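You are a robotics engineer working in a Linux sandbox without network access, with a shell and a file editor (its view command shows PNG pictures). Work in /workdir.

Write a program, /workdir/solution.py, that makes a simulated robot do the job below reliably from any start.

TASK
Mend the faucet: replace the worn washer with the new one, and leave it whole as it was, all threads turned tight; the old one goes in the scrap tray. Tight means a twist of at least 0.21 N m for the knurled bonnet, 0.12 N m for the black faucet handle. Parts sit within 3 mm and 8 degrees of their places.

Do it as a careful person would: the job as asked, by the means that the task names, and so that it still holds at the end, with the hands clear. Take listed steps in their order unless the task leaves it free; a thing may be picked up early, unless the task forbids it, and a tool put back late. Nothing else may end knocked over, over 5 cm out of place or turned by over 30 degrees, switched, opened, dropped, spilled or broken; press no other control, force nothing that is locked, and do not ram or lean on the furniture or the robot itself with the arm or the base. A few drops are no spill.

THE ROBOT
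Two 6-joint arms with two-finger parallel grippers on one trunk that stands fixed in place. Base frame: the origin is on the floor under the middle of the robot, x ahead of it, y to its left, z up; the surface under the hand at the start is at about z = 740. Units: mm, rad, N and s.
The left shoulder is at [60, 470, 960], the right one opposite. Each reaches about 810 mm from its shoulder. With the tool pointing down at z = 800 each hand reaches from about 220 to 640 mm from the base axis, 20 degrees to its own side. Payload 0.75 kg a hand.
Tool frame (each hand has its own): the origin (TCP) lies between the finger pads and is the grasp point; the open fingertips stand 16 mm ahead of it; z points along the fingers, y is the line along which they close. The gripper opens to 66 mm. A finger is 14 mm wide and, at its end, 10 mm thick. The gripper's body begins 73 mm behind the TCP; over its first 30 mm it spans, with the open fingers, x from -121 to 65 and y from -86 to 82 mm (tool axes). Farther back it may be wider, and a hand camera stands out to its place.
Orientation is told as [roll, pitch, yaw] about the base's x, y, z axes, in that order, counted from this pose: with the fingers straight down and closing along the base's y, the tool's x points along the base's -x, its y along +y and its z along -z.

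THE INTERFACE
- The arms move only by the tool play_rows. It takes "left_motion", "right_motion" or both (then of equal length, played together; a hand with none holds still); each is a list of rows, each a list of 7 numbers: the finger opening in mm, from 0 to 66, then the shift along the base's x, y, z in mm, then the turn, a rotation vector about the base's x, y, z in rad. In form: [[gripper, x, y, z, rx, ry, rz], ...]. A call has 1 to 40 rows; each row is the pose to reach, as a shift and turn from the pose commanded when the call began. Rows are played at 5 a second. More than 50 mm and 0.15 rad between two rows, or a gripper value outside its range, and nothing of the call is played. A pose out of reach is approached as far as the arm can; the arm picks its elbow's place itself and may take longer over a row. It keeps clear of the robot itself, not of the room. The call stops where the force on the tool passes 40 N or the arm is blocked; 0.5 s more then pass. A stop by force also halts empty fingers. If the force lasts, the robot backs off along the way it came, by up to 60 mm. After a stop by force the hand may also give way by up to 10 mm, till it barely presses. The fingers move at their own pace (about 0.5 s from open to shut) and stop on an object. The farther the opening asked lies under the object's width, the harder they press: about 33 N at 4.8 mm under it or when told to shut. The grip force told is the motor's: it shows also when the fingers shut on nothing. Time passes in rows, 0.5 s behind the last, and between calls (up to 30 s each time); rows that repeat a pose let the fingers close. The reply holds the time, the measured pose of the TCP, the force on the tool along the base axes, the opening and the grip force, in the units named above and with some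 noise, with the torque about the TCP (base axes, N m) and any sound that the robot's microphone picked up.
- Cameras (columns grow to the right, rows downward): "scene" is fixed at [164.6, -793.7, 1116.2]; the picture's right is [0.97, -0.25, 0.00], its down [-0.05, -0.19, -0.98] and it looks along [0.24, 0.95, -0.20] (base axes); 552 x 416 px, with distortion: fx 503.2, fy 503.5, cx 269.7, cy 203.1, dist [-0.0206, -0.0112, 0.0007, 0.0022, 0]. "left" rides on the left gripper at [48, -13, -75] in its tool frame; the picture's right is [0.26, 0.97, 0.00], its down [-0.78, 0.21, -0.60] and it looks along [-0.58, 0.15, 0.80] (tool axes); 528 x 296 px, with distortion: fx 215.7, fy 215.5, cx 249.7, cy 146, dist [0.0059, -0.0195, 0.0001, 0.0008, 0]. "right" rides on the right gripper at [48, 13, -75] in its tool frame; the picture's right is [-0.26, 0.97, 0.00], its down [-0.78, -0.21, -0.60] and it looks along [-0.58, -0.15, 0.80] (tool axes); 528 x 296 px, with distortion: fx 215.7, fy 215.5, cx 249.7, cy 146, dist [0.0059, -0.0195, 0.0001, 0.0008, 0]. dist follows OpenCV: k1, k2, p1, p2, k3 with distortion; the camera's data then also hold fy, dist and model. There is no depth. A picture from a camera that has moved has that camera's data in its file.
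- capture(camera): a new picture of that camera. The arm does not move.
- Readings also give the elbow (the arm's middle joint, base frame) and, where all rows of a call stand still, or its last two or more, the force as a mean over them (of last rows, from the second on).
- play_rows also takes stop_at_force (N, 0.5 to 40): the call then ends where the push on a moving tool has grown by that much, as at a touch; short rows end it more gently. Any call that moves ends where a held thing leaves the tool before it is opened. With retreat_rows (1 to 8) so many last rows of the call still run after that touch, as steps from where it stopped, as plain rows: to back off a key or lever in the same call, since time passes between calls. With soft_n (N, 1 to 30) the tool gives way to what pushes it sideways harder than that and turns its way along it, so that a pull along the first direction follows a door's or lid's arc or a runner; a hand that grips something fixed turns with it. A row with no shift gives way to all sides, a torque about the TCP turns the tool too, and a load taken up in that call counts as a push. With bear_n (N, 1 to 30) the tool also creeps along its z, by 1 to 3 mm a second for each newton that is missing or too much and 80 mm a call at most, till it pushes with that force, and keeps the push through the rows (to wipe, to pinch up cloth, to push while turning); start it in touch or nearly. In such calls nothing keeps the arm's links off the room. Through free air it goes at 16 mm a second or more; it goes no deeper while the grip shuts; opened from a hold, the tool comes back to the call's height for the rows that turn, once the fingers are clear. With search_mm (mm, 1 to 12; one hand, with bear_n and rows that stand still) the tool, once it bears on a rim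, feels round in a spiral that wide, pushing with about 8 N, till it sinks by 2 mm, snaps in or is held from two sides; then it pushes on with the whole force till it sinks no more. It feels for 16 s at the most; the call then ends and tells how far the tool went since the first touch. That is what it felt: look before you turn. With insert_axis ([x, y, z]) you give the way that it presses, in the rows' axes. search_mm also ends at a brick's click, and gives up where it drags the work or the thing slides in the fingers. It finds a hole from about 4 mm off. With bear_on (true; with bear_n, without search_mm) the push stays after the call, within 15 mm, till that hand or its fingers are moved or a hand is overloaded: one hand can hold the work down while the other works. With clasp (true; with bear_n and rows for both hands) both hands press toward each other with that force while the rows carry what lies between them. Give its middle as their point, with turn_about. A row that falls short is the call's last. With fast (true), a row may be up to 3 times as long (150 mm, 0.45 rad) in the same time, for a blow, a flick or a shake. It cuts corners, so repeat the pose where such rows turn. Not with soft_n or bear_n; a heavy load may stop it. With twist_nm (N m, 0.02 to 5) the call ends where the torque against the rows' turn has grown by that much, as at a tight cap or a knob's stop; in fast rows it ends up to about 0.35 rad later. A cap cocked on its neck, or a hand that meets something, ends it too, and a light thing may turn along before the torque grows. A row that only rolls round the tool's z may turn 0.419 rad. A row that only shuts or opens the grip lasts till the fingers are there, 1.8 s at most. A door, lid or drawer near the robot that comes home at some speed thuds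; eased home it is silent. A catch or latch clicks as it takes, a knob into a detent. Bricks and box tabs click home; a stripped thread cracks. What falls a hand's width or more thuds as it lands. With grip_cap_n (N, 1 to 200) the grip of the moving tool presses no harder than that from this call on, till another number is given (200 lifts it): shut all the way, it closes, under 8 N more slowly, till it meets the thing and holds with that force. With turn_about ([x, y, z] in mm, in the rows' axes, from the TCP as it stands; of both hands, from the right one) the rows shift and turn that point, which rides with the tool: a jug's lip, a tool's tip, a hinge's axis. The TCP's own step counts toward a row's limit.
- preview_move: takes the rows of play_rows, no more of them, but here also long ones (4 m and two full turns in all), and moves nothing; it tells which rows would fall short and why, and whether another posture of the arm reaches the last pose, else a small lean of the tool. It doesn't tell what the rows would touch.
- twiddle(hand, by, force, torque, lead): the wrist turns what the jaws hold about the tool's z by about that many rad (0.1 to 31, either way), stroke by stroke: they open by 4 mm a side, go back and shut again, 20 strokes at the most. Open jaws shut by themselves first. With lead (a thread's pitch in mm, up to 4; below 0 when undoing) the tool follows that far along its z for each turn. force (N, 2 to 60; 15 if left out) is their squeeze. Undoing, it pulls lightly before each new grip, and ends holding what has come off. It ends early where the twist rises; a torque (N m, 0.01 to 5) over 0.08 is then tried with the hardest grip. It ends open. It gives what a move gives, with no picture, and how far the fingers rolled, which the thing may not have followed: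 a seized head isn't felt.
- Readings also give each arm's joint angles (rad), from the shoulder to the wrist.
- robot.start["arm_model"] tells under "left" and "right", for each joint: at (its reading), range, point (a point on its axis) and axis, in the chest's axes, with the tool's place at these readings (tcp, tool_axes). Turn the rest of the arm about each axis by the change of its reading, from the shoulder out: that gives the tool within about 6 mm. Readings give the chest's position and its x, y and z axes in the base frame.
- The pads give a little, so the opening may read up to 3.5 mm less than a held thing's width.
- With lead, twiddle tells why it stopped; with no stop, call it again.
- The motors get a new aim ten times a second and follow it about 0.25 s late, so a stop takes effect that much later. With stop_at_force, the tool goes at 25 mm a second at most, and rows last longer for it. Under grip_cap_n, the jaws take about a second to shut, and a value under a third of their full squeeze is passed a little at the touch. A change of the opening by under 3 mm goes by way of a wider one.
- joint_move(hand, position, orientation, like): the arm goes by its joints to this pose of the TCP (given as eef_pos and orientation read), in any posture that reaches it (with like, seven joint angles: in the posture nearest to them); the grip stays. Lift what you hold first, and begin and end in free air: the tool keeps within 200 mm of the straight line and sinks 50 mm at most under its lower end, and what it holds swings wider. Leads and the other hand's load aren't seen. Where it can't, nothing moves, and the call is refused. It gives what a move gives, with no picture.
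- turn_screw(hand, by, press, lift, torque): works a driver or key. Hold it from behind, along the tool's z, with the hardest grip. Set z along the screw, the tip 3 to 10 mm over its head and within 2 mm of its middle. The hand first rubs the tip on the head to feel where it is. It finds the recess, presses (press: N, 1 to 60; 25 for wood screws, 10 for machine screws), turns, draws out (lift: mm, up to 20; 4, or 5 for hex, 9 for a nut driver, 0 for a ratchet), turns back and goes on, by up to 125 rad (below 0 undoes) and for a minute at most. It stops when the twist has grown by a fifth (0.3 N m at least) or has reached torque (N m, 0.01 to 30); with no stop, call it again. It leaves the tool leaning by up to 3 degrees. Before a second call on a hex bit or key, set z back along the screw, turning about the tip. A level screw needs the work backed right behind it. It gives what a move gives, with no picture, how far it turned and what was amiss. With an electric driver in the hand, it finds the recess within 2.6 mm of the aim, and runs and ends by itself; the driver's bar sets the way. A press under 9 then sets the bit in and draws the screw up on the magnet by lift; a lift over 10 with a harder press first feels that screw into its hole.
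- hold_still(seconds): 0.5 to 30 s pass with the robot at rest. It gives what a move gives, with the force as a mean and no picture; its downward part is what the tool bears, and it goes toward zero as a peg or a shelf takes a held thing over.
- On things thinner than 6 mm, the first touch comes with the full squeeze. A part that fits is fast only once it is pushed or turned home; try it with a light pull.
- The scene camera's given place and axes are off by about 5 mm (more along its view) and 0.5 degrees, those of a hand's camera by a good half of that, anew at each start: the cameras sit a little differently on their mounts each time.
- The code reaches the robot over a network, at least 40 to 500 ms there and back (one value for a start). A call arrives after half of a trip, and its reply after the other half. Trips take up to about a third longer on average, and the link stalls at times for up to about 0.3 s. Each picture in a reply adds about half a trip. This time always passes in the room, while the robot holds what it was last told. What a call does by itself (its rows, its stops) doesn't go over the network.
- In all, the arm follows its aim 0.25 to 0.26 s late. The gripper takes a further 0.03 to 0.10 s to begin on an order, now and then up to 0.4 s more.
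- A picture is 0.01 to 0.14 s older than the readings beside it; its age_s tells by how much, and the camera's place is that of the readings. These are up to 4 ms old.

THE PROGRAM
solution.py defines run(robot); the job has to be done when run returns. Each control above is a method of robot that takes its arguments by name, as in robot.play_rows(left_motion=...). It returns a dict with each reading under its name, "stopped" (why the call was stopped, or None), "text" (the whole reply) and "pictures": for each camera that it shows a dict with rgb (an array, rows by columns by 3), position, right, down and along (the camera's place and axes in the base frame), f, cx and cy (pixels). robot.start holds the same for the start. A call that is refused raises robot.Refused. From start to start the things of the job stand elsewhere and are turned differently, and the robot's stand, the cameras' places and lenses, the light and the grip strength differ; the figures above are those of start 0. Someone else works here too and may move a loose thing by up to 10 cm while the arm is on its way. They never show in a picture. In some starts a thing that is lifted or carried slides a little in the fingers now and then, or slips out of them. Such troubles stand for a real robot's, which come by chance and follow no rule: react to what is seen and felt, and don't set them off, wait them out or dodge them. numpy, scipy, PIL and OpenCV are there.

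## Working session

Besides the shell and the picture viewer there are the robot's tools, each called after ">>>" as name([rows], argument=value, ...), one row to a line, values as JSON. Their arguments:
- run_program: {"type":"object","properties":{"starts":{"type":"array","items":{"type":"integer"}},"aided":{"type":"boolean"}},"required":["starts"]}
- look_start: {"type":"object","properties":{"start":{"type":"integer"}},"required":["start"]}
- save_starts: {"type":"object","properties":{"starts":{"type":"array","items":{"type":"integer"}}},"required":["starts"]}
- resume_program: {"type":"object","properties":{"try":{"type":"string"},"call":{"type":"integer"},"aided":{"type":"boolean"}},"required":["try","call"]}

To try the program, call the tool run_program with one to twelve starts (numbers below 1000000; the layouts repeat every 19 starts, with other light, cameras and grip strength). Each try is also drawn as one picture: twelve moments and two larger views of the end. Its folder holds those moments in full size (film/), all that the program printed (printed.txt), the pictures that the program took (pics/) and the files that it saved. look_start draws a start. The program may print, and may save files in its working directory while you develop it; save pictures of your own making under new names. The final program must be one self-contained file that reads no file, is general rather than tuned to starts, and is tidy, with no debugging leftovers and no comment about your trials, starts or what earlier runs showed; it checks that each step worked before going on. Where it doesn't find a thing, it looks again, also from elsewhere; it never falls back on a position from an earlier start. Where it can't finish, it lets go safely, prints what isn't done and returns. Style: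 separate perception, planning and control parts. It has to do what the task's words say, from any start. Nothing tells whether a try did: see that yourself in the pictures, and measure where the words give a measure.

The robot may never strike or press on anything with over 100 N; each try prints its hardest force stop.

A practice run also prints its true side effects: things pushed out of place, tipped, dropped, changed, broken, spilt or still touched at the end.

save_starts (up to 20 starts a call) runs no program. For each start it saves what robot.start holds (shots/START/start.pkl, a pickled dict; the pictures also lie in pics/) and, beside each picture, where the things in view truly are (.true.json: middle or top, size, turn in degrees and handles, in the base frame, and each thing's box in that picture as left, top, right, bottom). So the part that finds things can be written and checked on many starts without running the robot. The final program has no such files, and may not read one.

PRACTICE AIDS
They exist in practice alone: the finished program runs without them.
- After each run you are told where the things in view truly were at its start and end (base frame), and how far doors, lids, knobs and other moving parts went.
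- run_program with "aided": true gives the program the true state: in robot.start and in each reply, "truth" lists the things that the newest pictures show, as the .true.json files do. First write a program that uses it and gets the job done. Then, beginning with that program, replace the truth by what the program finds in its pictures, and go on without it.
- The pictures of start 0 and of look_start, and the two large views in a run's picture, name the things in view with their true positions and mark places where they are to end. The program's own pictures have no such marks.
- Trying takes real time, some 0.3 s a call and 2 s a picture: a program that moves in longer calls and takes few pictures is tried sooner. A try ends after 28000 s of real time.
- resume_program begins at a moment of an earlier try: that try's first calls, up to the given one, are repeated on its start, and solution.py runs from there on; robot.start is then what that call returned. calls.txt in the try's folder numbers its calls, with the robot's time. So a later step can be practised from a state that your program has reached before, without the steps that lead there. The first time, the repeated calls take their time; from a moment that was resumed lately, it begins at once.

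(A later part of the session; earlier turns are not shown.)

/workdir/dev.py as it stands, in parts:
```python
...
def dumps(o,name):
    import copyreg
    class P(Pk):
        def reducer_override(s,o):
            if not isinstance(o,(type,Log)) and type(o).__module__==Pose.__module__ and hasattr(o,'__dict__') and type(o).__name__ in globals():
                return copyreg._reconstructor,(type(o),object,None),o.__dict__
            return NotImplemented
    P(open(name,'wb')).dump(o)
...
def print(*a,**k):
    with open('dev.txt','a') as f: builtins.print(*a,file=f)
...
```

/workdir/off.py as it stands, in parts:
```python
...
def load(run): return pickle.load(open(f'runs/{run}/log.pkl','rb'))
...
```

```bash
cd /workdir; cat src/30_vision.py src/40_finding.py
```

```text
# =====================================================================================
# Perception: fitting shapes to pictures
# =====================================================================================

SAMPLE_PX = 3.0  # spacing of the outline points in a picture
EDGE_NOISE_PX = 0.9
BRIGHTNESS = (1 / 3, 1 / 3, 1 / 3)
RANDOM = np.random.default_rng(0)


class Body:
    """A thing at rest, in the room or (held) in the tool's frame, with its pose and how well that is known."""

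    def __init__(self, solids, pose, spread=(0, 0, 0, 0, 0, 0), held=False):
        self.solids, self.guess, self.held = solids, pose, held
        self.spread = np.maximum(np.array(spread, float), 1e-6)
        self.errors = np.zeros(6)

    @property
    def pose(self):
        return self.guess.nudged(self.errors)


def picture_pose(picture):
    axes = np.array([picture["right"], picture["down"], picture["along"]], float).T
    return Pose(picture["position"], nearest_rotation(axes))


class Shot:
    """A picture and the bodies that it may show; errors is the camera's own slack in it."""

    HAND_SLACK = [0.3, 0.3, 0.3, 0.0015, 0.0015, 0.0015]
    FIXED_SLACK = [5.0, 5.0, 5.0, 0.009, 0.009, 0.009]

    def __init__(self, picture, bodies, arm=None, angles=None, opening=None):
        self.rgb = np.asarray(picture["rgb"], np.float32) / 255
        self.smooth = cv2.GaussianBlur(self.rgb, (0, 0), 0.7)
        self.size = np.array(self.rgb.shape[1::-1])
        self.focus = np.array([picture["f"], picture.get("fy", picture["f"])])
        self.middle = np.array([picture["cx"], picture["cy"]])
        self.distortion = np.array(picture.get("dist", np.zeros(5)), float)
        self.told = picture_pose(picture)
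        self.arm, self.angles = arm, angles
        self.fingers = [Body(FINGERS[side], Pose(side * opening / 2 * Y), held=True) for side in (-1, 1)] if arm else []
        self.bodies = list(bodies) + self.fingers
        self.errors, self.spread = np.zeros(6), np.array(self.HAND_SLACK if arm else self.FIXED_SLACK)
        self.matches = {}

    @property
    def camera(self):
        if self.arm is None:
            return self.told.nudged(self.errors)
        return (self.arm.true_pose(self.angles) @ self.arm.mount).nudged(self.errors)

    def relation(self, body):
        """A body's pose in the camera's frame."""
        return (self.arm.mount if body.held else self.camera).inverse() @ body.pose

    def pixels(self, points):
        """Where points of the camera's frame show; those far out of view land far outside the picture."""
        flat = points[..., :2] / np.maximum(points[..., 2:], 1e-3)
        x, y = np.clip(flat[..., 0], -1.6, 1.6), np.clip(flat[..., 1], -1.6, 1.6)
        k1, k2, p1, p2, k3 = self.distortion
        square = np.minimum(x * x + y * y, 2.6)
        bulge = square * (k1 + square * (k2 + square * k3))
        flat = flat + np.stack([x * bulge + 2 * p1 * x * y + p2 * (square + 2 * x * x),
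                                y * bulge + 2 * p2 * x * y + p1 * (square + 2 * y * y)], -1)
        return flat * self.focus + self.middle

    def inside(self, pixels, margin=2):
        return np.all((pixels >= margin) & (pixels <= self.size - 1 - margin), -1)

    def hidden(self, points, bodies=None, dark_only=False):
        """Which points of the camera's frame lie behind one of the bodies."""
        hidden = np.zeros(len(points), bool)
        for body in self.bodies if bodies is None else bodies:
            relation = self.relation(body)
            eye, local = relation.into(np.zeros(3)), relation.into(points)
            for solid in body.solids:
                if not dark_only or solid.look == DARK or body in self.fingers:
                    hidden |= solid.hides(eye, local)
        return hidden

    def outline(self, body, among=None):
        """The visible outline of a body: points in its frame, outward normals in the picture, and looks."""
        relation = self.relation(body)
        eye = relation.into(np.zeros(3))
        shown = [solid for solid in body.solids if solid.look is not None]
        pieces = [solid.outline(eye, SAMPLE_PX * length(eye - solid.middle) / self.focus[0]) for solid in shown]
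        points, tangents, outward = gathered(pieces)
        looks = np.concatenate([np.full(len(piece[0]), solid.look) for piece, solid in zip(pieces, shown)])
        seen, tangents, outward = relation.out(points), tangents @ relation.R.T, outward @ relation.R.T
        across = unit(np.cross(seen, tangents))
        across *= np.sign((across * outward).sum(1, keepdims=True))
        along = self.pixels(seen + 0.1 * tangents) - self.pixels(seen)
        normals = unit(along[:, ::-1] * [1, -1])
        normals *= np.sign(((self.pixels(seen + 0.1 * across) - self.pixels(seen)) * normals).sum(1, keepdims=True))
        beside = across * 2.0 * seen[:, 2:] / self.focus[0]
        others = [other for other in (self.bodies if among is None else among) if other is not body]
        good = (seen[:, 2] > 5) & ~self.hidden(seen, [body] + others)
        good &= ~self.hidden(0.98 * (seen + beside), others) & ~self.hidden(0.98 * (seen - beside), others)
        good &= (looks != DARK) | ~self.hidden(5 * (seen + beside), [body] + others, dark_only=True)
        return points[good], normals[good], looks[good]

    def match(self, body, reach):
        """Seek the picture's edge within reach pixels of each outline point."""
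        points, normals, looks = self.outline(body)
        pixels = self.pixels(self.relation(body).out(points))
        keep = self.inside(pixels, 3)
        points, normals, looks, pixels = points[keep], normals[keep], looks[keep], pixels[keep]
        if not len(points):
            self.matches[body] = Matches(points, pixels, normals, np.zeros(0))
            return
        steps = np.arange(-reach - 1, reach + 1.01, 0.5)
        line = pixels[:, None] + steps[:, None] * normals[:, None]
        tangents = normals[:, None, ::-1] * [1, -1]
        profile = sum(sample(self.smooth, line + shift * tangents) for shift in (-1, 0, 1)) / 3
        slope, steps = profile[:, 2:] - profile[:, :-2], steps[1:-1]
        strength = np.where(looks[:, None] == EITHER, np.linalg.norm(slope, axis=2),
                            looks[:, None] * slope.sum(2) / np.sqrt(3))
        contrast = strength / (profile[:, 1:-1].mean(2) + 0.04)
        peak = (strength[:, 1:-1] >= strength[:, :-2]) & (strength[:, 1:-1] > strength[:, 2:])
        merit = peak * np.minimum(contrast[:, 1:-1], 0.6) * np.exp(-0.5 * (steps[1:-1] / (0.8 * reach)) ** 2)
        rows, best = np.arange(len(points)), merit.argmax(1) + 1
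        before, at, after = (strength[rows, best + k] for k in (-1, 0, 1))
        offset = steps[best] + 0.25 * np.clip((before - after) / np.minimum(before - 2 * at + after, -1e-9), -2, 2)
        weights = np.clip((contrast[rows, best] - 0.04) / 0.15, 0, 1) * (merit.max(1) > 0)
        self.matches[body] = Matches(points, pixels + offset[:, None] * normals, normals, weights)

    def rates(self, body, points):
        """Where a body's points show, and how they move in the picture with each estimate's errors."""
        camera = self.arm.mount if body.held else self.camera
        places = body.pose.out(points)
        seen = camera.into(places)
        pixels = self.pixels(seen)
        per_mm = np.stack([self.pixels(seen + 0.01 * axis) - pixels for axis in camera.R], -1) / 0.01

        def about(pivot):
            return np.concatenate([per_mm, np.cross((places - pivot)[:, None], per_mm)], -1)

        rates, by_camera = {body: about(body.pose.p)}, -about(camera.p)
        if body.held:
            rates[self.arm] = np.concatenate([np.zeros_like(by_camera), by_camera], -1)
            return pixels, rates
        rates[self] = by_camera
        if self.arm:
            tool, by_joint = self.arm.chain(self.angles + self.arm.errors[:6])
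            rates[self.arm] = np.concatenate([-about(tool.p) @ by_joint, by_camera @ np.kron(np.eye(2), tool.R)], -1)
        return pixels, rates

    def misses(self, body):
        matches = self.matches[body]
        return ((self.pixels(self.relation(body).out(matches.points)) - matches.pixels) * matches.normals).sum(1)

    def support(self, body):
        """How many of a body's outline points lie on an edge, and how many there are."""
        weights = self.matches[body].weights
        return float((weights * (np.abs(self.misses(body)) < 1.0)).sum()), len(weights)

    def finger_mask(self, margin=3):
        mask = np.zeros(self.size[::-1], np.uint8)
        for finger in self.fingers:
            for solid in finger.solids:
                corners = self.relation(finger).out(solid.surface(10.0))
                pixels = np.clip(self.pixels(corners[corners[:, 2] > 2]), -4000, 4000)
                cv2.fillConvexPoly(mask, cv2.convexHull(pixels.round().astype(np.int32)), 1)
        return cv2.dilate(mask, np.ones((2 * margin + 1,) * 2, np.uint8)) > 0

    def gradients(self, blur, tint=BRIGHTNESS):
        """The gradient of a mix of the colours' logarithms, capped in strength and blank on the fingers."""
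        level = cv2.GaussianBlur(np.log(self.smooth + 0.04) @ np.float32(tint), (0, 0), blur)
        field = np.stack(np.gradient(level)[::-1], -1)
        field /= np.maximum(np.linalg.norm(field, axis=-1, keepdims=True), 0.2 / blur)
        return field * ~self.finger_mask()[..., None]


class Matches:
    def __init__(self, points, pixels, normals, weights):
        self.points, self.pixels, self.normals, self.weights = points, pixels, normals, weights


def sample(image, pixels):
    """The image's values at a two-dimensional array of pixel places."""
    pixels = np.asarray(pixels, np.float32)
    return np.concatenate([cv2.remap(image, part[..., 0], part[..., 1], cv2.INTER_LINEAR)
                           for part in np.array_split(pixels, len(pixels) // 30000 + 1)])


def edge_scores(field, pixels, normals, looks):
    """How well each trial's outline points (trials x points x 2) lie on fitting edges, from -1 to 1."""
    across = (sample(field, pixels) * normals).sum(-1)
    return np.where(looks == EITHER, 0.6 * (np.abs(across) - 0.2), looks * across).mean(-1)


class Fit:
    """A least-squares estimate of bodies' poses, and perhaps of an arm's errors, from the edges in shots."""

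    def __init__(self, free):
        self.free, self.shots, self.sought = list(free), [], {}

    def slices(self):
        ends = np.cumsum([len(item.errors) for item in self.free + self.shots])
        return {item: slice(end - len(item.errors), end) for item, end in zip(self.free + self.shots, ends)}, ends[-1]

    def jacobian(self, shot, body, points):
        slices, count = self.slices()
        pixels, rates = shot.rates(body, points)
        jacobian = np.zeros((len(points), 2, count))
        for item in rates.keys() & slices.keys():
            jacobian[:, :, slices[item]] = rates[item]
        return pixels, jacobian

    def equations(self, tolerance):
        items = self.free + self.shots
        stiffness = np.concatenate([item.spread for item in items]) ** -2.0
        matrix, pull = np.diag(stiffness), -stiffness * np.concatenate([item.errors for item in items])
        for shot in self.shots:
            for body, matches in shot.matches.items():
                if body in self.sought[shot] and len(matches.points):
                    pixels, jacobian = self.jacobian(shot, body, matches.points)
                    misses = ((pixels - matches.pixels) * matches.normals).sum(1)
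                    rows = np.einsum("ni,nij->nj", matches.normals, jacobian)
                    weights = matches.weights / (1 + (misses / tolerance) ** 2) / EDGE_NOISE_PX ** 2
                    matrix += rows.T @ (rows * weights[:, None])
                    pull -= rows.T @ (misses * weights)
        return matrix, pull

    def apply(self, step):
        for item, part in self.slices()[0].items():
            item.errors = item.errors + step[part]

    def refine(self, shots, reaches=(4, 3, 2, 2)):
        for reach in reaches:
            for shot in shots:
                for body in self.sought[shot]:
                    shot.match(body, reach)
            for _ in range(2):
                self.apply(np.linalg.solve(*self.equations(0.3 * reach)))

    def snap(self, shot, body, trials=20000):
        """Jump to the likely estimate under which a body's outline lies best on a shot's edges."""
        among = [other for other in shot.bodies if other not in shot.fingers]
        points, normals, looks = (part[::2] for part in shot.outline(body, among))
        pixels, jacobian = self.jacobian(shot, body, points)
        keep = shot.inside(pixels, -40)
        if keep.sum() < 6:
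            return
        pixels, jacobian, normals, looks = pixels[keep], jacobian[keep], normals[keep], looks[keep]
        root = np.linalg.cholesky(np.linalg.inv(self.equations(1.0)[0]))
        left, sizes, right = np.linalg.svd((jacobian @ root).reshape(-1, len(root)), full_matrices=False)
        modes = (left[:, :6] * sizes[:6]).T.astype(np.float32)
        spreads = sizes[:6] / np.sqrt(len(pixels))
        if spreads[0] < 1.0:
            return

        def scores(draws, blur):
            trial = pixels.astype(np.float32) + (draws.astype(np.float32) @ modes).reshape(len(draws), -1, 2)
            return edge_scores(shot.gradients(blur), trial, normals, looks) - 0.002 * (draws ** 2).sum(1)

        draws = 1.4 * RANDOM.standard_normal((int(min(trials, 300 * spreads[0] * spreads[1] + 300)), 6))
        for blur, jitter in ((2.5, 2.0), (1.6, 1.2), (1.2, 0.6)):
            draws = np.repeat(draws[np.argsort(-scores(draws, blur))[:40]], 60, axis=0)
            draws += RANDOM.standard_normal(draws.shape) * np.minimum(jitter / (spreads + 1e-9), 0.5)
        self.apply(root @ right[:6].T @ draws[scores(draws, 1.2).argmax()])

    def add(self, shot, bodies, snap=True):
        """Take in a shot, in which these bodies are sought; the first one leads the search."""
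        self.shots.append(shot)
        self.sought[shot] = list(bodies)
        for body in bodies:
            shot.matches.pop(body, None)
        if snap:
            self.snap(shot, bodies[0])
        self.refine([shot])

    def support(self, body):
        """The share of a body's outline that lies on edges, over all shots."""
        counts = np.array([shot.support(body) for shot in self.shots if body in self.sought[shot]]).sum(0)
        return counts[0] / max(counts[1], 10)

    def doubt(self, item):
        """The standard deviations of an item's errors."""
        return np.sqrt(np.diag(np.linalg.inv(self.equations(1.0)[0])))[self.slices()[0][item]]


# =====================================================================================
# Perception: finding things on the table
# =====================================================================================


def grid(middle, radius, step):
    """Level places in a square round a middle."""
    steps = np.arange(-radius + step / 2, radius, step)
    return np.array([middle + (x, y, 0) for x in steps for y in steps])


def search(shot, solids, middle, radius, attitudes, tint=BRIGHTNESS, blur=1.6, allowed=None):
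    """Slide a shape over a level square, in each attitude; (score, pose) of where it fits the shot, the best first."""
    field, camera, found = shot.gradients(blur, tint), shot.camera, []
    tile = 2 * radius / np.ceil(2 * radius / (0.25 * length(camera.p - middle)))
    for centre in grid(middle, radius, tile):
        if not shot.inside(shot.pixels(camera.into(centre)), -30):
            continue
        shifts = grid(np.zeros(3), tile / 2, 1.2 * blur * length(camera.p - centre) / shot.focus[0])
        shifts = shifts if allowed is None else shifts[allowed(centre + shifts)]
        for attitude in attitudes if len(shifts) else ():
            body = Body(solids, Pose(centre + attitude.p, attitude.R))
            outline = shot.outline(body, among=[])
            points, normals, looks = (part[::len(part) // 120 + 1] for part in outline)
            if len(points) >= 6:
                seen = camera.into(body.pose.out(points)) + (shifts @ camera.R)[:, None]
                scores = edge_scores(field, shot.pixels(seen.astype(np.float32)), normals, looks)
                found.append((float(scores.max()), body.pose.shifted(shifts[scores.argmax()])))
    best = []
    for score, pose in sorted(found, key=lambda trial: -trial[0]):
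        if all(length(pose.p - other.p) > 25 for _, other in best):
            best.append((score, pose))
    return best
```

```bash
cd /workdir; cat src/50_control.py src/60_planning.py; cat dev.py x0.py x1.py off.py dev_load.py pv.py build.py
```

```text
# =====================================================================================
# Control
# =====================================================================================

WIDE_OPEN = 66.0
ROW_MM, ROW_RAD, MOST_ROWS = 48.0, 0.14, 40  # the limits of play_rows
MISS_WEIGHTS = np.array([1, 1, 0.4, 50, 50, 10])  # what counts in a pose: the place across, and the tilt


class DeadBands:
    """Where each joint sticks: it rests within band of its command plus centre. Both are learnt as it moves."""

    SCATTER = 0.002  # how far a joint that slips ends from where it was expected

    def __init__(self):
        self.centre = np.array([0.0, 0.013, 0.007, 0.0, 0.0, 0.0])
        self.band = np.array([0.003, 0.013, 0.008, 0.003, 0.004, 0.002])
        self.doubt = np.array([np.diag([0.002 + 0.2 * band, 0.0005 + 0.15 * band]) ** 2 for band in self.band])

    def command(self, angles, ways=0):
        """The command that drags the joints to angles in these directions; with none, it leaves them at ease there."""
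        return angles - self.centre + ways * self.band

    def learn(self, goal, reached, ways, travel):
        for k in np.flatnonzero(ways):
            doubt = self.doubt[k] + np.diag([0.0005 + 0.004 * travel, 0.0003]) ** 2
            miss, weights = np.clip(reached[k] - goal[k], -0.012, 0.012), np.array([1.0, -ways[k]])
            gain = doubt @ weights / (weights @ doubt @ weights + self.SCATTER ** 2)
            self.centre[k] += gain[0] * miss
            self.band[k] = np.clip(self.band[k] + gain[1] * miss, 0.001, 0.04)
            self.doubt[k] = doubt - np.outer(gain, weights @ doubt)


class Hand:
    """One arm with its gripper and camera. Poses given to it and by it are true ones, not readings."""

    def __init__(self, robot, side):
        self.robot, self.side = robot, side
        start = robot.start
        chest = Pose(start["chest position"], np.array(start["chest axes"]).T)
        self.arm = Arm(start["arm_model"][side], chest, picture_pose(start["pictures"][side]))
        self.bands = DeadBands()
        self.read(start)
        self.grip = WIDE_OPEN
        self.anchor()

    def read(self, reply):
        roll, pitch, yaw = reply[f"{self.side}_orientation"]
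        self.read_pose = Pose(reply[f"{self.side}_eef_pos"], turn(yaw * Z) @ turn(pitch * Y) @ turn(roll * X) @ TOOL_DOWN)
        told = np.array(reply[f"{self.side}_joint angles"])[Arm.JOINTS]
        solved = self.arm.solve(self.read_pose, told)
        self.angles = told if solved is None else solved
        self.opening = reply[f"{self.side}_gripper_width"]
        self.squeeze = reply[f"{self.side}_finger_force"]
        self.reply = reply

    @property
    def pose(self):
        return self.arm.true_pose(self.angles)

    def anchor(self):
        """Command the pose that the tool has, so that it is known what later rows count from."""
        self.aim = self.arm.chain(self.bands.command(self.angles))[0]
        axes = self.aim.R @ TOOL_DOWN
        orientation = [np.arctan2(axes[2, 1], axes[2, 2]), -np.arcsin(axes[2, 0]), np.arctan2(axes[1, 0], axes[0, 0])]
        self.read(self.robot.joint_move(hand=self.side, position=self.aim.p.tolist(),
                                        orientation=[float(angle) for angle in orientation],
                                        like=np.insert(self.angles, 2, 0).tolist()))

    def look(self, bodies):
        picture = self.robot.capture(camera=self.side)["pictures"][self.side]
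        return Shot(picture, bodies, self.arm, self.angles, self.opening)

    def play(self, commands, **options):
        """Send the joints through these commands, a row for each or more; False if that was stopped."""
        aims, last = [], self.aim
        for command in commands:
            step = last.step_to(self.arm.chain(command)[0])
            count = int(max(length(step[:3]) / ROW_MM, length(step[3:]) / ROW_RAD)) + 1
            aims += [last.nudged(step * (k + 1) / count) for k in range(count)]
            last = aims[-1]
        while aims:
            count = next((k for k, aim in enumerate(aims) if length(self.aim.step_to(aim)[3:]) > 2.5), MOST_ROWS)
            batch, aims = aims[:min(count, MOST_ROWS)], aims[min(count, MOST_ROWS):]
            rows = [[self.grip, *self.aim.step_to(aim).tolist()] for aim in batch]
            self.read(self.robot.play_rows(**{f"{self.side}_motion": rows}, **options))
            self.aim = batch[-1]
            if self.reply["stopped"]:
                self.anchor()
                return False
        return True

    def follow(self, path, free=True, **options):
        """Drag the joints along a path of angles, then leave them at ease. Only free moves teach the bands."""
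        before, reached, ways, commands = self.angles, self.angles, np.zeros(6), []
        for angles in path:
            moving = np.abs(angles - reached) > 0.00025
            ways, reached = np.where(moving, np.sign(angles - reached), ways), np.where(moving, angles, reached)
            commands.append(self.bands.command(angles, ways))
        if not self.play(commands + [commands[-1]] * 2 + [self.bands.command(path[-1])], **options):
            return False
        if free:
            self.bands.learn(path[-1], self.angles, ways, np.abs(path[-1] - before)[1:3].max())
        return True

    def angles_for(self, pose):
        angles = self.arm.angles_for(pose, self.angles)
        if angles is None:
            raise Trouble(f"the {self.side} hand does not reach {pose.p.round()}")
        return angles

    def glide(self, pose, pace=12.0, **options):
        """Go to a pose on a straight line, by pace mm a row."""
        start, step = self.pose, self.pose.step_to(pose)
        count = int(max(length(step[:3]), 200 * length(step[3:])) / pace) + 1
        return self.follow([self.angles_for(start.nudged(step * (k + 1) / count)) for k in range(count)], **options)

    def miss(self, pose):
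        return length(MISS_WEIGHTS * self.pose.step_to(pose))

    def correct(self, pose):
        """Step toward a nearby pose with those joints only whose move gains more than its scatter loses."""
        tool, rates = self.arm.chain(self.angles + self.arm.errors[:6])
        miss, rates = MISS_WEIGHTS * tool.step_to(pose), MISS_WEIGHTS[:, None] * rates
        options = []
        for choice in range(1, 64):
            chosen = rates * (choice >> np.arange(6) & 1)
            change = np.linalg.pinv(chosen) @ miss
            options.append((length(miss - rates @ change) ** 2 + length(0.7 * DeadBands.SCATTER * chosen) ** 2, change))
        return self.follow([self.angles + min(options, key=lambda option: option[0])[1]])

    def settle(self, pose, tolerance=0.8, tries=10):
        """Go to a nearby pose in free air, and correct until the tool is within tolerance of it."""
        for attempt in range(tries):
            if self.miss(pose) < tolerance * (1 + attempt / tries):
                break
            if not (self.correct(pose) if self.miss(pose) < 6 else self.glide(pose)):
                raise Trouble(f"the {self.side} hand has run into something")

    def set_grip(self, opening):
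        self.grip = float(np.clip(opening, 0, WIDE_OPEN))
        rows = [[self.grip, 0, 0, 0, 0, 0, 0]] * 2
        self.read(self.robot.play_rows(**{f"{self.side}_motion": rows}))

    def roll(self, by, pace=0.4, **options):
        """Turn the tool about its own axis, anticlockwise as seen from behind it; False if that was stopped."""
        count = int(abs(by) / pace) + 1
        turns = [-by * (k + 1) / count * self.aim.R[:, 2] for k in range(count)]
        rows = [[self.grip, 0, 0, 0, *vector.tolist()] for vector in turns]
        self.read(self.robot.play_rows(**{f"{self.side}_motion": rows}, **options))
        self.aim = self.aim.nudged(np.r_[0, 0, 0, turns[-1]])
        return not self.reply["stopped"]

    @property
    def wound(self):
        """How far the last joint is turned from its middle, anticlockwise as seen from behind the tool."""
        return -self.angles[5] * np.sign(self.arm.axes[5] @ self.arm.tool.R[:, 2])

    @property
    def twist(self):
        return float(np.array(self.reply[f"{self.side}_torque"]) @ self.read_pose.R[:, 2])


# =====================================================================================
# Planning
# =====================================================================================


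def gripper_boxes(opening):
    """Boxes round the gripper in the tool's frame, as pairs of a low and a high corner."""
    half = opening / 2
    finger = np.array([[(-7, half, -20), (8, half + 10, 16)], [(-13, half, -50), (30, half + 20, -20)],
                       [(-15, half, -73), (38, half + 50, -50)]])
    body = [[(-121, -86, -103), (65, 86, -73)], [(-125, -90, -160), (90, 90, -103)], [(-60, -60, -260), (60, 60, -160)]]
    return np.concatenate([finger, np.sort(finger * [1, -1, 1], axis=1), body])


class Room:
    """What stands in the hands' way: the table, the faucet, the loose things, and the leaflet behind the faucet."""

    def __init__(self, faucet):
        self.faucet, self.things = faucet, {}
        self.surfaces = {}

    @property
    def table(self):
        return self.faucet.pose.p[2]

    def bodies(self, without=()):
        return [self.faucet] + [body for name, body in self.things.items() if name not in without]

    def surface(self, body):
        for solid in body.solids:
            if solid not in self.surfaces:
                self.surfaces[solid] = solid.surface(6.0)
        return body.pose.out(np.concatenate([self.surfaces[solid] for solid in body.solids]))

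    def gauge(self, opening, load=None, without=(), table=True):
        """A function that tells how near the gripper, with its load, comes to anything at a pose."""
        points = np.concatenate([self.surface(body) for body in self.bodies(without)])
        boxes = gripper_boxes(opening)
        if load is not None:
            boxes = np.concatenate([boxes, [[self.surface(load).min(0), self.surface(load).max(0)]]])
        corners = np.array([(x, y, z) for pair in boxes for x in pair[:, 0] for y in pair[:, 1] for z in pair[:, 2]])
        middles, halves = boxes.mean(1)[:, None], np.diff(boxes, axis=1) / 2

        def clearance(pose):
            beyond = np.maximum(np.abs(pose.into(points) - middles) - halves, 0)
            ahead, aside, up = self.faucet.pose.into(pose.out(corners)).T
            leaflet = np.maximum(LEAFLET_NEAREST + 0.33 * up - 0.12 * np.abs(aside) - ahead, up - LEAFLET_HEIGHT)
            return min(np.sqrt((beyond ** 2).sum(-1).min()), leaflet.min(), up.min() if table else np.inf)

        return clearance


def swing(start, goal, pace=0.05):
    """The joint angles, row by row, of a move that turns all joints evenly."""
    count = int(np.abs((goal - start) * [1, 1, 1, 0.6, 0.6, 0.45]).max() / pace) + 1
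    return [start + (goal - start) * (k + 1) / count for k in range(count)]


def route(arm, start, goal, clearance, margin):
    """A path of joint angles from start to goal that keeps margin from everything, as far as its ends do."""
    ends = [arm.true_pose(start), arm.true_pose(goal)]
    gaps = [min(margin, clearance(end)) - 1 for end in ends]

    def clear(a, b):
        return all(clearance(pose) >= min(gap + 0.2 * length(pose.p - end.p) for gap, end in zip(gaps, ends)) or
                   clearance(pose) >= margin for pose in map(arm.true_pose, swing(a, b, 0.015)))

    def stopovers(end, seed):
        inward = unit((arm.shoulder - end.p) * [1, 1, 0])
        shifts = [up * Z + back * way for up in (0, 40, 90, 160, 240) for back in (0, 60, 130)
                  for way in (inward, unit(end.R[:, 0] * [1, 1, 0]))]
        found = (arm.angles_for(end.shifted(shift), seed) for shift in np.unique(np.round(shifts), axis=0))
        return [angles for angles in found if angles is not None and clear(seed, angles)]

    if clear(start, goal):
        return swing(start, goal)
    firsts, seconds = stopovers(ends[0], start), stopovers(ends[1], goal)
    ways = [(start, first, second, goal) for first in firsts for second in seconds]
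    for way in sorted(ways, key=lambda way: np.abs(np.diff(way, axis=0)[:, :3]).sum()):
        if clear(way[1], way[2]):
            return swing(way[0], way[1]) + swing(way[1], way[2]) + swing(way[2], way[3])
    raise Trouble("there is no free way for the hand")


def viewpoint(arm, target, distance, yaw, lean=0.0, roll=0.0, raised=0.15):
    """The tool's pose at which its camera has target at this distance, raised so far above the picture's middle."""
    axes = tool_pose((0, 0, 0), yaw, lean).R @ turn(roll * X)
    sight = arm.mount.out(distance * unit(np.array([0, -raised, 1])))
    return Pose(target - axes @ sight, axes)


import pickle, time, os, sys, traceback
np.set_printoptions(linewidth=200,suppress=True,precision=2)
class Log:
    def __init__(s,robot,base=0):
        s.r=robot; s.log=[]; s.start=robot.start; s.Refused=robot.Refused; s.n=base; s.truth={}; s.add('start',{},robot.start)
    def add(s,name,kw,rep):
        d={k:v for k,v in rep.items() if k!='pictures'}
        d['pictures']={c:dict(p) for c,p in rep.get('pictures',{}).items()}
        tr=rep.get('truth') or []
        for t in (tr['things'] if isinstance(tr,dict) else tr): s.truth[t['name']]=t
        d['n']=s.n
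        s.log.append((name,kw,d))
    def __getattr__(s,name):
        def f(**kw):
            s.n+=1
            rep=getattr(s.r,name)(**kw); s.add(name,kw,rep)
            if name not in('play_rows','capture') or rep.get('stopped'): print('--',s.n,name,{k:v for k,v in kw.items() if 'motion' not in k},'stopped=',rep.get('stopped'),'|',said(rep))
            elif said(rep) and name=='play_rows': print('--',s.n,said(rep))
            return rep
        return f
    def save(s): pickle.dump(s.log,open('log.pkl','wb'))
def said(rep):
    return ' / '.join(l for l in rep.get('text','').split('\n') if l.strip() and not l.startswith(('left_','right_','chest','time_s','left joints','right joints')))[:600]
class Pk(pickle.Pickler):
    def persistent_id(s,o):
        if isinstance(o,Log): return 'robot'
        if isinstance(o,type) and globals().get(o.__name__) is o and o.__module__==Pose.__module__: return 'cls:'+o.__name__
class Un(pickle.Unpickler):
    robot=None
    def persistent_load(s,p): return s.robot if p=='robot' else globals()[p[4:]]
def dumps(o,name):
    import copyreg
    class P(Pk):
        def reducer_override(s,o):
            if not isinstance(o,(type,Log)) and type(o).__module__==Pose.__module__ and hasattr(o,'__dict__') and type(o).__name__ in globals():
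                return copyreg._reconstructor,(type(o),object,None),o.__dict__
            return NotImplemented
    P(open(name,'wb')).dump(o)
def loads(name,robot=None):
    u=Un(open(name,'rb')); u.robot=robot; return u.load()
def state(h,label=''):
    P=h.pose; r=h.reply; s=h.side
    print(label,'#',h.robot.n,'p',P.p,'tilt',np.degrees(P.R[:2,2]),'yaw %.0f'%np.degrees(Pose(R=P.R@TOOL_DOWN).yaw),'w',h.opening,h.squeeze,'F',r[s+'_wrist_force'],r[s+'_torque'],'c',h.bands.centre*1e3,'b',h.bands.band*1e3)
import builtins
def print(*a,**k):
    with open('dev.txt','a') as f: builtins.print(*a,file=f)
def oops(): print(traceback.format_exc()); builtins.print(traceback.format_exc()[-600:])
class J: pass
def travel(h,room,pose,margin,**kw):
    goal=h.arm.angles_for(pose)
    if goal is None: raise Trouble('reach')
    ok=h.follow(route(h.arm,h.angles,goal,room.gauge(h.grip,**kw),margin))
    if not ok: raise Trouble('hit')
def setup(r):
    j=J(); j.hands={s:Hand(r,s) for s in('left','right')}
    F=r.truth['black faucet handle']['centre']
    j.faucet=Body(WHOLE_FAUCET,upright((F[0]+4,F[1]-5,740)),(15,15,5,0,0,.1)); j.room=Room(j.faucet)
    side=min(j.hands,key=lambda s:length(j.hands[s].arm.shoulder[:2]-F[:2])); j.h=h=j.hands[side]
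    o=j.hands['left' if side=='right' else 'right']
    travel(o,j.room,tool_pose((250,330*np.sign(o.arm.shoulder[1]),1050),0),30)
    j.fit=Fit([h.arm,j.faucet])
    b=h.arm.bearing(j.faucet.pose.p)
    for dy,lean,roll,dist in [(0,-.1,0,280),(-.9,0,0,230),(-.9,.5,.2,200),(0,.6,-.3,200),(0,0,.35,210),(.9,0,0,220),(.9,.5,-.2,200),(.3,.1,-.35,200)]:
        g=j.room.gauge(66)
        for d in range(dist,400,15):
            P=viewpoint(h.arm,j.faucet.pose.out((20,0,100)),d,b+dy,lean,roll)
            if g(P)>30 and h.arm.angles_for(P) is not None: break
        else: print('skip',dy,lean,roll); continue
        travel(h,j.room,P,30); print('miss',h.pose.step_to(P)*[1,1,1,57,57,57]); state(h,'view %d'%d)
        s=h.look([j.faucet]); j.fit.add(s,[j.faucet]+s.fingers)
        print(np.round(s.support(j.faucet)),j.faucet.pose.p,np.degrees(h.arm.errors[:6]),h.arm.errors[6:9])
    j.fit.refine(j.fit.shots,(2,2))
    return j
def tr(h,*names):
    s=h.look([])
    for name in names:
        t=h.robot.truth.get(name)
        if t: print('   truth #',h.robot.n,name,t['centre'],t['yaw'],t['tilt'],t['foot_top_z'],t['size'])
def yaw_of(h): return Pose(R=h.pose.R@TOOL_DOWN).yaw
def run(robot):
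    r=Log(robot); j=J()
    try:
        j.hands={s:Hand(r,s) for s in('left','right')}
        sc,P=search(Shot(r.start['pictures']['scene'],[]),WHOLE_FAUCET,np.array([430,0,740.]),300,[upright((0,0,0),y) for y in (-.3,0,.3)])[0]
        j.faucet=Body(WHOLE_FAUCET,P,(20,20,5,0,0,.1)); j.room=Room(j.faucet); F=P.p
        side=min(j.hands,key=lambda s:length(j.hands[s].arm.shoulder[:2]-F[:2])); j.h=h=j.hands[side]
        j.o=o=j.hands['left' if side=='right' else 'right']
        park=lambda o:travel(o,j.room,tool_pose((250,380*np.sign(o.arm.shoulder[1]),1080),0),30)
        park(o)
        j.fit=Fit([h.arm,j.faucet])
        b=h.arm.bearing(j.faucet.pose.p)
        for k,(dy,lean,roll,dist) in enumerate([(0,-.2,0,330),(0,0,0,220),(-.9,.6,.2,170),(-1.6,0,0,200),(-2.5,-.2,0,200),(-2.0,-.3,.4,200),(0,.8,-.3,170),(0,0,.4,200),(.9,.3,0,180),(1.6,0,0,200),(2.5,-.2,0,200),(2,-.3,-.4,200),(.3,.1,-.4,200),(0,.1,0,160),(0,.1,0,160),(0,.1,0,160),(0,.1,0,160)]):
            g=j.room.gauge(66); m=30 if k<4 else 15
            for d in range(dist,400,15):
                P=viewpoint(h.arm,j.faucet.pose.out((20,0,100)),d,b+dy,lean,roll)
                if g(P)>m and h.arm.angles_for(P) is not None: break
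            else: print('skip',dy,lean,roll); continue
            travel(h,j.room,P,m); state(h,'view %d'%d)
            if k>=14: h.set_grip((48,32,19)[k-14])
            s=h.look([j.faucet]); j.fit.add(s,[j.faucet])
            print(np.round(s.support(j.faucet)),j.faucet.pose.p,np.degrees(h.arm.errors[:6]),h.arm.errors[6:9])
        h.set_grip(66)
        j.fit.refine(j.fit.shots,(2,2))
        for hand in (h,o):
            for aim,d in (((-20,-110,0),400),((-20,130,0),400),('new washer',200),('new washer',120),('scrap tray',220)):
                T=j.faucet.pose.out(aim) if not isinstance(aim,str) else np.array(r.truth[aim]['centre']) if aim in r.truth else None
                if T is None: continue
                g=j.room.gauge(66)
                for lean in (-.2,0,.2,.4):
                    P=viewpoint(hand.arm,T,d,hand.arm.bearing(T),lean,0,.25)
                    if g(P)>30 and hand.arm.angles_for(P) is not None: break
                else: print('skip',hand.side,aim); continue
                travel(hand,j.room,P,30); hand.look([]); print(hand.side,aim,d,lean,'#',r.n)
            park(hand)
    except Exception: oops()
    r.save(); dumps(j,'ck.pkl')
import pickle, json, numpy as np, cv2, time, os
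from PIL import Image
import lib
from lib import *
np.set_printoptions(linewidth=200,suppress=True,precision=2)
def rd_pose(d,h):
    r,p,y=d[h+'_orientation']; return Pose(d[h+'_eef_pos'],turn(y*Z)@turn(p*Y)@turn(r*X)@TOOL_DOWN)
def mk_arm(s,h): return Arm(s['arm_model'][h],Pose(s['chest position'],np.array(s['chest axes']).T),picture_pose(s['pictures'][h]))
def load(run): return pickle.load(open(f'runs/{run}/log.pkl','rb'))
def shots_of(log,h,arm,bodies=()):
    out=[];last=None
    for i,(n,kw,d) in enumerate(log):
        if 'left_eef_pos' in d: last=d
        if h in d['pictures']:
            q=arm.solve(rd_pose(last,h),np.array(last[h+'_joint angles'])[Arm.JOINTS])
            s=Shot(d['pictures'][h],bodies,arm,q,last[h+'_gripper_width']); s.i=i; s.truth={t['name']:t for t in d.get('truth') or []}; s.opening=last[h+'_gripper_width']; s.pic=d['pictures'][h]; out.append(s)
    return out
def draw(shot,bodies=None,sc=2,crop=None,label=None,gamma=.7):
    im=cv2.resize((255*shot.rgb**gamma).astype(np.uint8),None,fx=sc,fy=sc,interpolation=cv2.INTER_CUBIC)
    for b in (shot.bodies if bodies is None else bodies):
        if not any(s.look is not None for s in b.solids): continue
        P,n,l=shot.outline(b); u=shot.pixels(shot.relation(b).out(P))
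        for p in u[shot.inside(u)]: cv2.circle(im,tuple(int(x) for x in ((p+.5)*sc-.5).round()),1,(0,255,0),-1)
    if crop: im=np.ascontiguousarray(im[crop[1]*sc:crop[3]*sc,crop[0]*sc:crop[2]*sc])
    cv2.putText(im,str(label if label is not None else getattr(shot,'i','')),(3,14),0,.5,(255,255,0))
    return im
def sheet(ims,cols=3,out='v/m.png'):
    h=max(i.shape[0] for i in ims); w=max(i.shape[1] for i in ims); W=np.zeros((h*((len(ims)+cols-1)//cols),w*cols,3),np.uint8)
    for k,i in enumerate(ims): W[h*(k//cols):h*(k//cols)+i.shape[0],w*(k%cols):w*(k%cols)+i.shape[1]]=i
    Image.fromarray(W).save(out)
import pickle, lib
class J: pass
class Un(pickle.Unpickler):
    def persistent_load(s,p): return None if p=='robot' else getattr(lib,p[4:],J)
def loads(n): return Un(open(n,'rb')).load()
import sys; from off import *
# pv.py RUN cols scale x0,y0,x1,y1 n n n ...
log=load(sys.argv[1]); cols=int(sys.argv[2]); sc=float(sys.argv[3]); c=eval(sys.argv[4]); ims=[]
for n in map(int,sys.argv[5:]):
    for name,kw,d in log:
        if d['n']==n and d['pictures']:
            p=list(d['pictures'].values())[0]; im=(255*(p['rgb']/255.)**.75).astype(np.uint8)[c[1]:c[3],c[0]:c[2]]
            im=cv2.resize(im,None,fx=sc,fy=sc,interpolation=cv2.INTER_CUBIC); cv2.putText(im,str(n),(3,14),0,.5,(255,255,0)); ims.append(im)
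sheet(ims,cols)
import sys,glob
src=''.join(open(f).read() for f in sorted(glob.glob('/workdir/src/*.py')))
open('/workdir/lib.py','w').write(src)
for extra in sys.argv[1:]: src+='\n\n'+open(extra).read()
open('/workdir/solution.py','w').write(src)
```

```bash
cd /workdir; cat runs/011_start4/dev.txt | tail -14; cat runs/011_start8/dev.txt | tail -12; python - <<'E'
import json
t=json.load(open('shots/4/pics/000_scene.true.json'))
print(json.dumps(t)[:3000])
E
```

```text
view 190 # 28 p [ 438.78 -137.95  929.5 ] tilt [4.24 3.94] yaw 42 w 47.9 0.1 F [-0.1, 0.6, -2.1] [0.13, -0.23, 0.05] c [ 2.02 20.96  7.95 -0.92  0.32  0.18] b [ 2.83 15.1   6.96  3.5   3.81  1.64]
[210. 302.] [ 456.74 -111.03  739.94] [ 0.04  0.15 -0.15 -0.41 -1.68  1.37] [2.96 3.55 0.52]
view 190 # 31 p [ 439.23 -137.71  929.72] tilt [4.26 3.99] yaw 43 w 31.7 0.0 F [7.4, 7.3, 1.3] [-0.21, 0.03, -0.02] c [ 1.74 20.87  7.95 -0.56  0.41 -0.89] b [ 2.95 15.13  6.96  3.64  3.85  2.13]
[148. 216.] [ 456.74 -111.03  739.95] [ 0.04  0.14 -0.15 -0.41 -1.69  1.37] [2.97 3.54 0.55]
right (-20, -110, 0) 400 -0.2 # 36
right (-20, 130, 0) 400 0 # 38
skip right new washer
skip right new washer
skip right scrap tray
left (-20, -110, 0) 400 0.4 # 41
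left (-20, 130, 0) 400 0 # 43
left new washer 200 0 # 45
left new washer 120 0.2 # 47
left scrap tray 220 0.4 # 49
view 160 # 28 p [ 482.54 -126.13  905.39] tilt [4.35 3.82] yaw 40 w 32.0 0.1 F [-1.6, -1.4, -2.4] [0.23, -0.28, 0.01] c [ 3.78 21.19 10.33  0.2   0.89  5.  ] b [ 2.53 17.68 10.53  3.83  4.31  1.37]
[168. 256.] [ 494.1  -109.74  743.3 ] [-0.02 -0.3  -0.03  0.36  1.54 -1.54] [-2.65 -1.05 -1.34]
right (-20, -110, 0) 400 -0.2 # 33
right (-20, 130, 0) 400 0 # 35
skip right new washer
skip right new washer
right scrap tray 220 0 # 37
left (-20, -110, 0) 400 0.4 # 40
left (-20, 130, 0) 400 0 # 42
left new washer 200 0.4 # 44
skip left new washer
skip left scrap tray
{"time_s": 0.0, "things": [{"name": "new washer", "centre": [418.0, 58.0, 756.0], "size": [20.0, 19.0, 8.0], "yaw": -68.0, "tilt": 0, "foot_top_z": [752.0, 760.0], "box": [220, 333, 233, 343]}, {"name": "knurled bonnet", "centre": [450.0, -110.0, 854.0], "size": [30.0, 30.0, 20.0], "yaw": -90.0, "tilt": 0, "foot_top_z": [844.0, 864.0], "box": [255, 232, 273, 248]}, {"name": "black faucet handle", "centre": [450.0, -110.0, 917.0], "size": [28.0, 28.0, 74.0], "yaw": -90.0, "tilt": 0, "foot_top_z": [880.0, 954.0], "box": [256, 182, 272, 227]}, {"name": "scrap", "top": [391.0, -97.0, 747.0], "size": [104.0, 79.0], "yaw": -150.0}, {"name": "scrap tray", "centre": [391.0, -97.0, 754.0], "size": [110.0, 85.0, 22.0], "yaw": -150.0, "tilt": 3, "foot_top_z": [740.0, 768.0], "box": [258, 285, 310, 321]}, {"name": "washer block", "centre": [418.0, 58.0, 749.0], "size": [60.0, 60.0, 18.0], "yaw": -68.0, "tilt": 0, "foot_top_z": [740.0, 758.0], "box": [202, 329, 249, 359]}, {"name": "yellow pressure knob", "centre": [310.0, 295.0, 747.0], "size": [28.0, 27.0, 15.0], "yaw": 90.0, "tilt": 0, "foot_top_z": [740.0, 755.0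]}, {"name": "blue relief valve", "centre": [420.0, 280.0, 754.0], "size": [21.0, 21.0, 21.0], "yaw": 90.0, "tilt": 0, "foot_top_z": [744.0, 765.0], "box": [110, 409, 128, 419]}, {"name": "valve rest", "centre": [420.0, 280.0, 745.0], "size": [40.0, 40.0, 10.0], "yaw": -90.0, "tilt": 0, "foot_top_z": [740.0, 750.0], "box": [108, 414, 139, 420]}]}
```

View /workdir/start0/pics/000_scene.png

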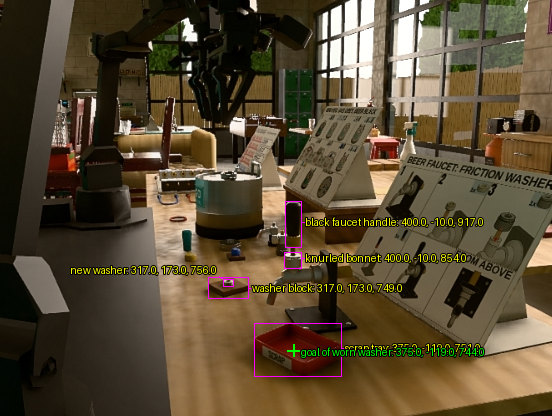

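```bash
cd /workdir; python build.py; python pv.py 011_start4 2 1.4 0,0,528,296 36 38 41 43 45 47; for s in 1 5 11 14 17 20; do echo $s; tail -10 runs/011_start$s/dev.txt | grep -v skip | tr '\n' ';'; done
```

```text
1
left (-20, -110, 0) 400 0 # 34;left (-20, 130, 0) 400 -0.2 # 36;left new washer 200 0 # 38;left new washer 120 0.2 # 40;left scrap tray 220 0.4 # 42;right (-20, -110, 0) 400 -0.2 # 45;right (-20, 130, 0) 400 0.2 # 47;5
right (-20, -110, 0) 400 -0.2 # 40;right (-20, 130, 0) 400 0 # 42;right scrap tray 220 0 # 44;left (-20, -110, 0) 400 0.4 # 47;left (-20, 130, 0) 400 0 # 49;left new washer 200 0.4 # 51;11
right (-20, -110, 0) 400 -0.2 # 36;right (-20, 130, 0) 400 0 # 38;right new washer 200 -0.2 # 40;right new washer 120 -0.2 # 42;right scrap tray 220 0.2 # 44;left (-20, -110, 0) 400 0.4 # 47;left (-20, 130, 0) 400 0 # 49;left new washer 200 0 # 51;left new washer 120 0.2 # 53;14
right (-20, -110, 0) 400 -0.2 # 42;right (-20, 130, 0) 400 0 # 44;right scrap tray 220 0.2 # 46;left (-20, -110, 0) 400 0.4 # 49;left (-20, 130, 0) 400 0 # 51;left new washer 200 0.2 # 53;left new washer 120 0.4 # 55;17
right (-20, -110, 0) 400 -0.2 # 36;right (-20, 130, 0) 400 0 # 38;right scrap tray 220 0.4 # 40;left (-20, -110, 0) 400 0.2 # 43;left (-20, 130, 0) 400 -0.2 # 45;left new washer 200 0.2 # 47;20
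left (-20, -110, 0) 400 0 # 34;left (-20, 130, 0) 400 -0.2 # 36;left new washer 200 0 # 38;left new washer 120 0.2 # 40;left scrap tray 220 0.4 # 42;right (-20, -110, 0) 400 -0.2 # 45;right (-20, 130, 0) 400 0.2 # 47;
```

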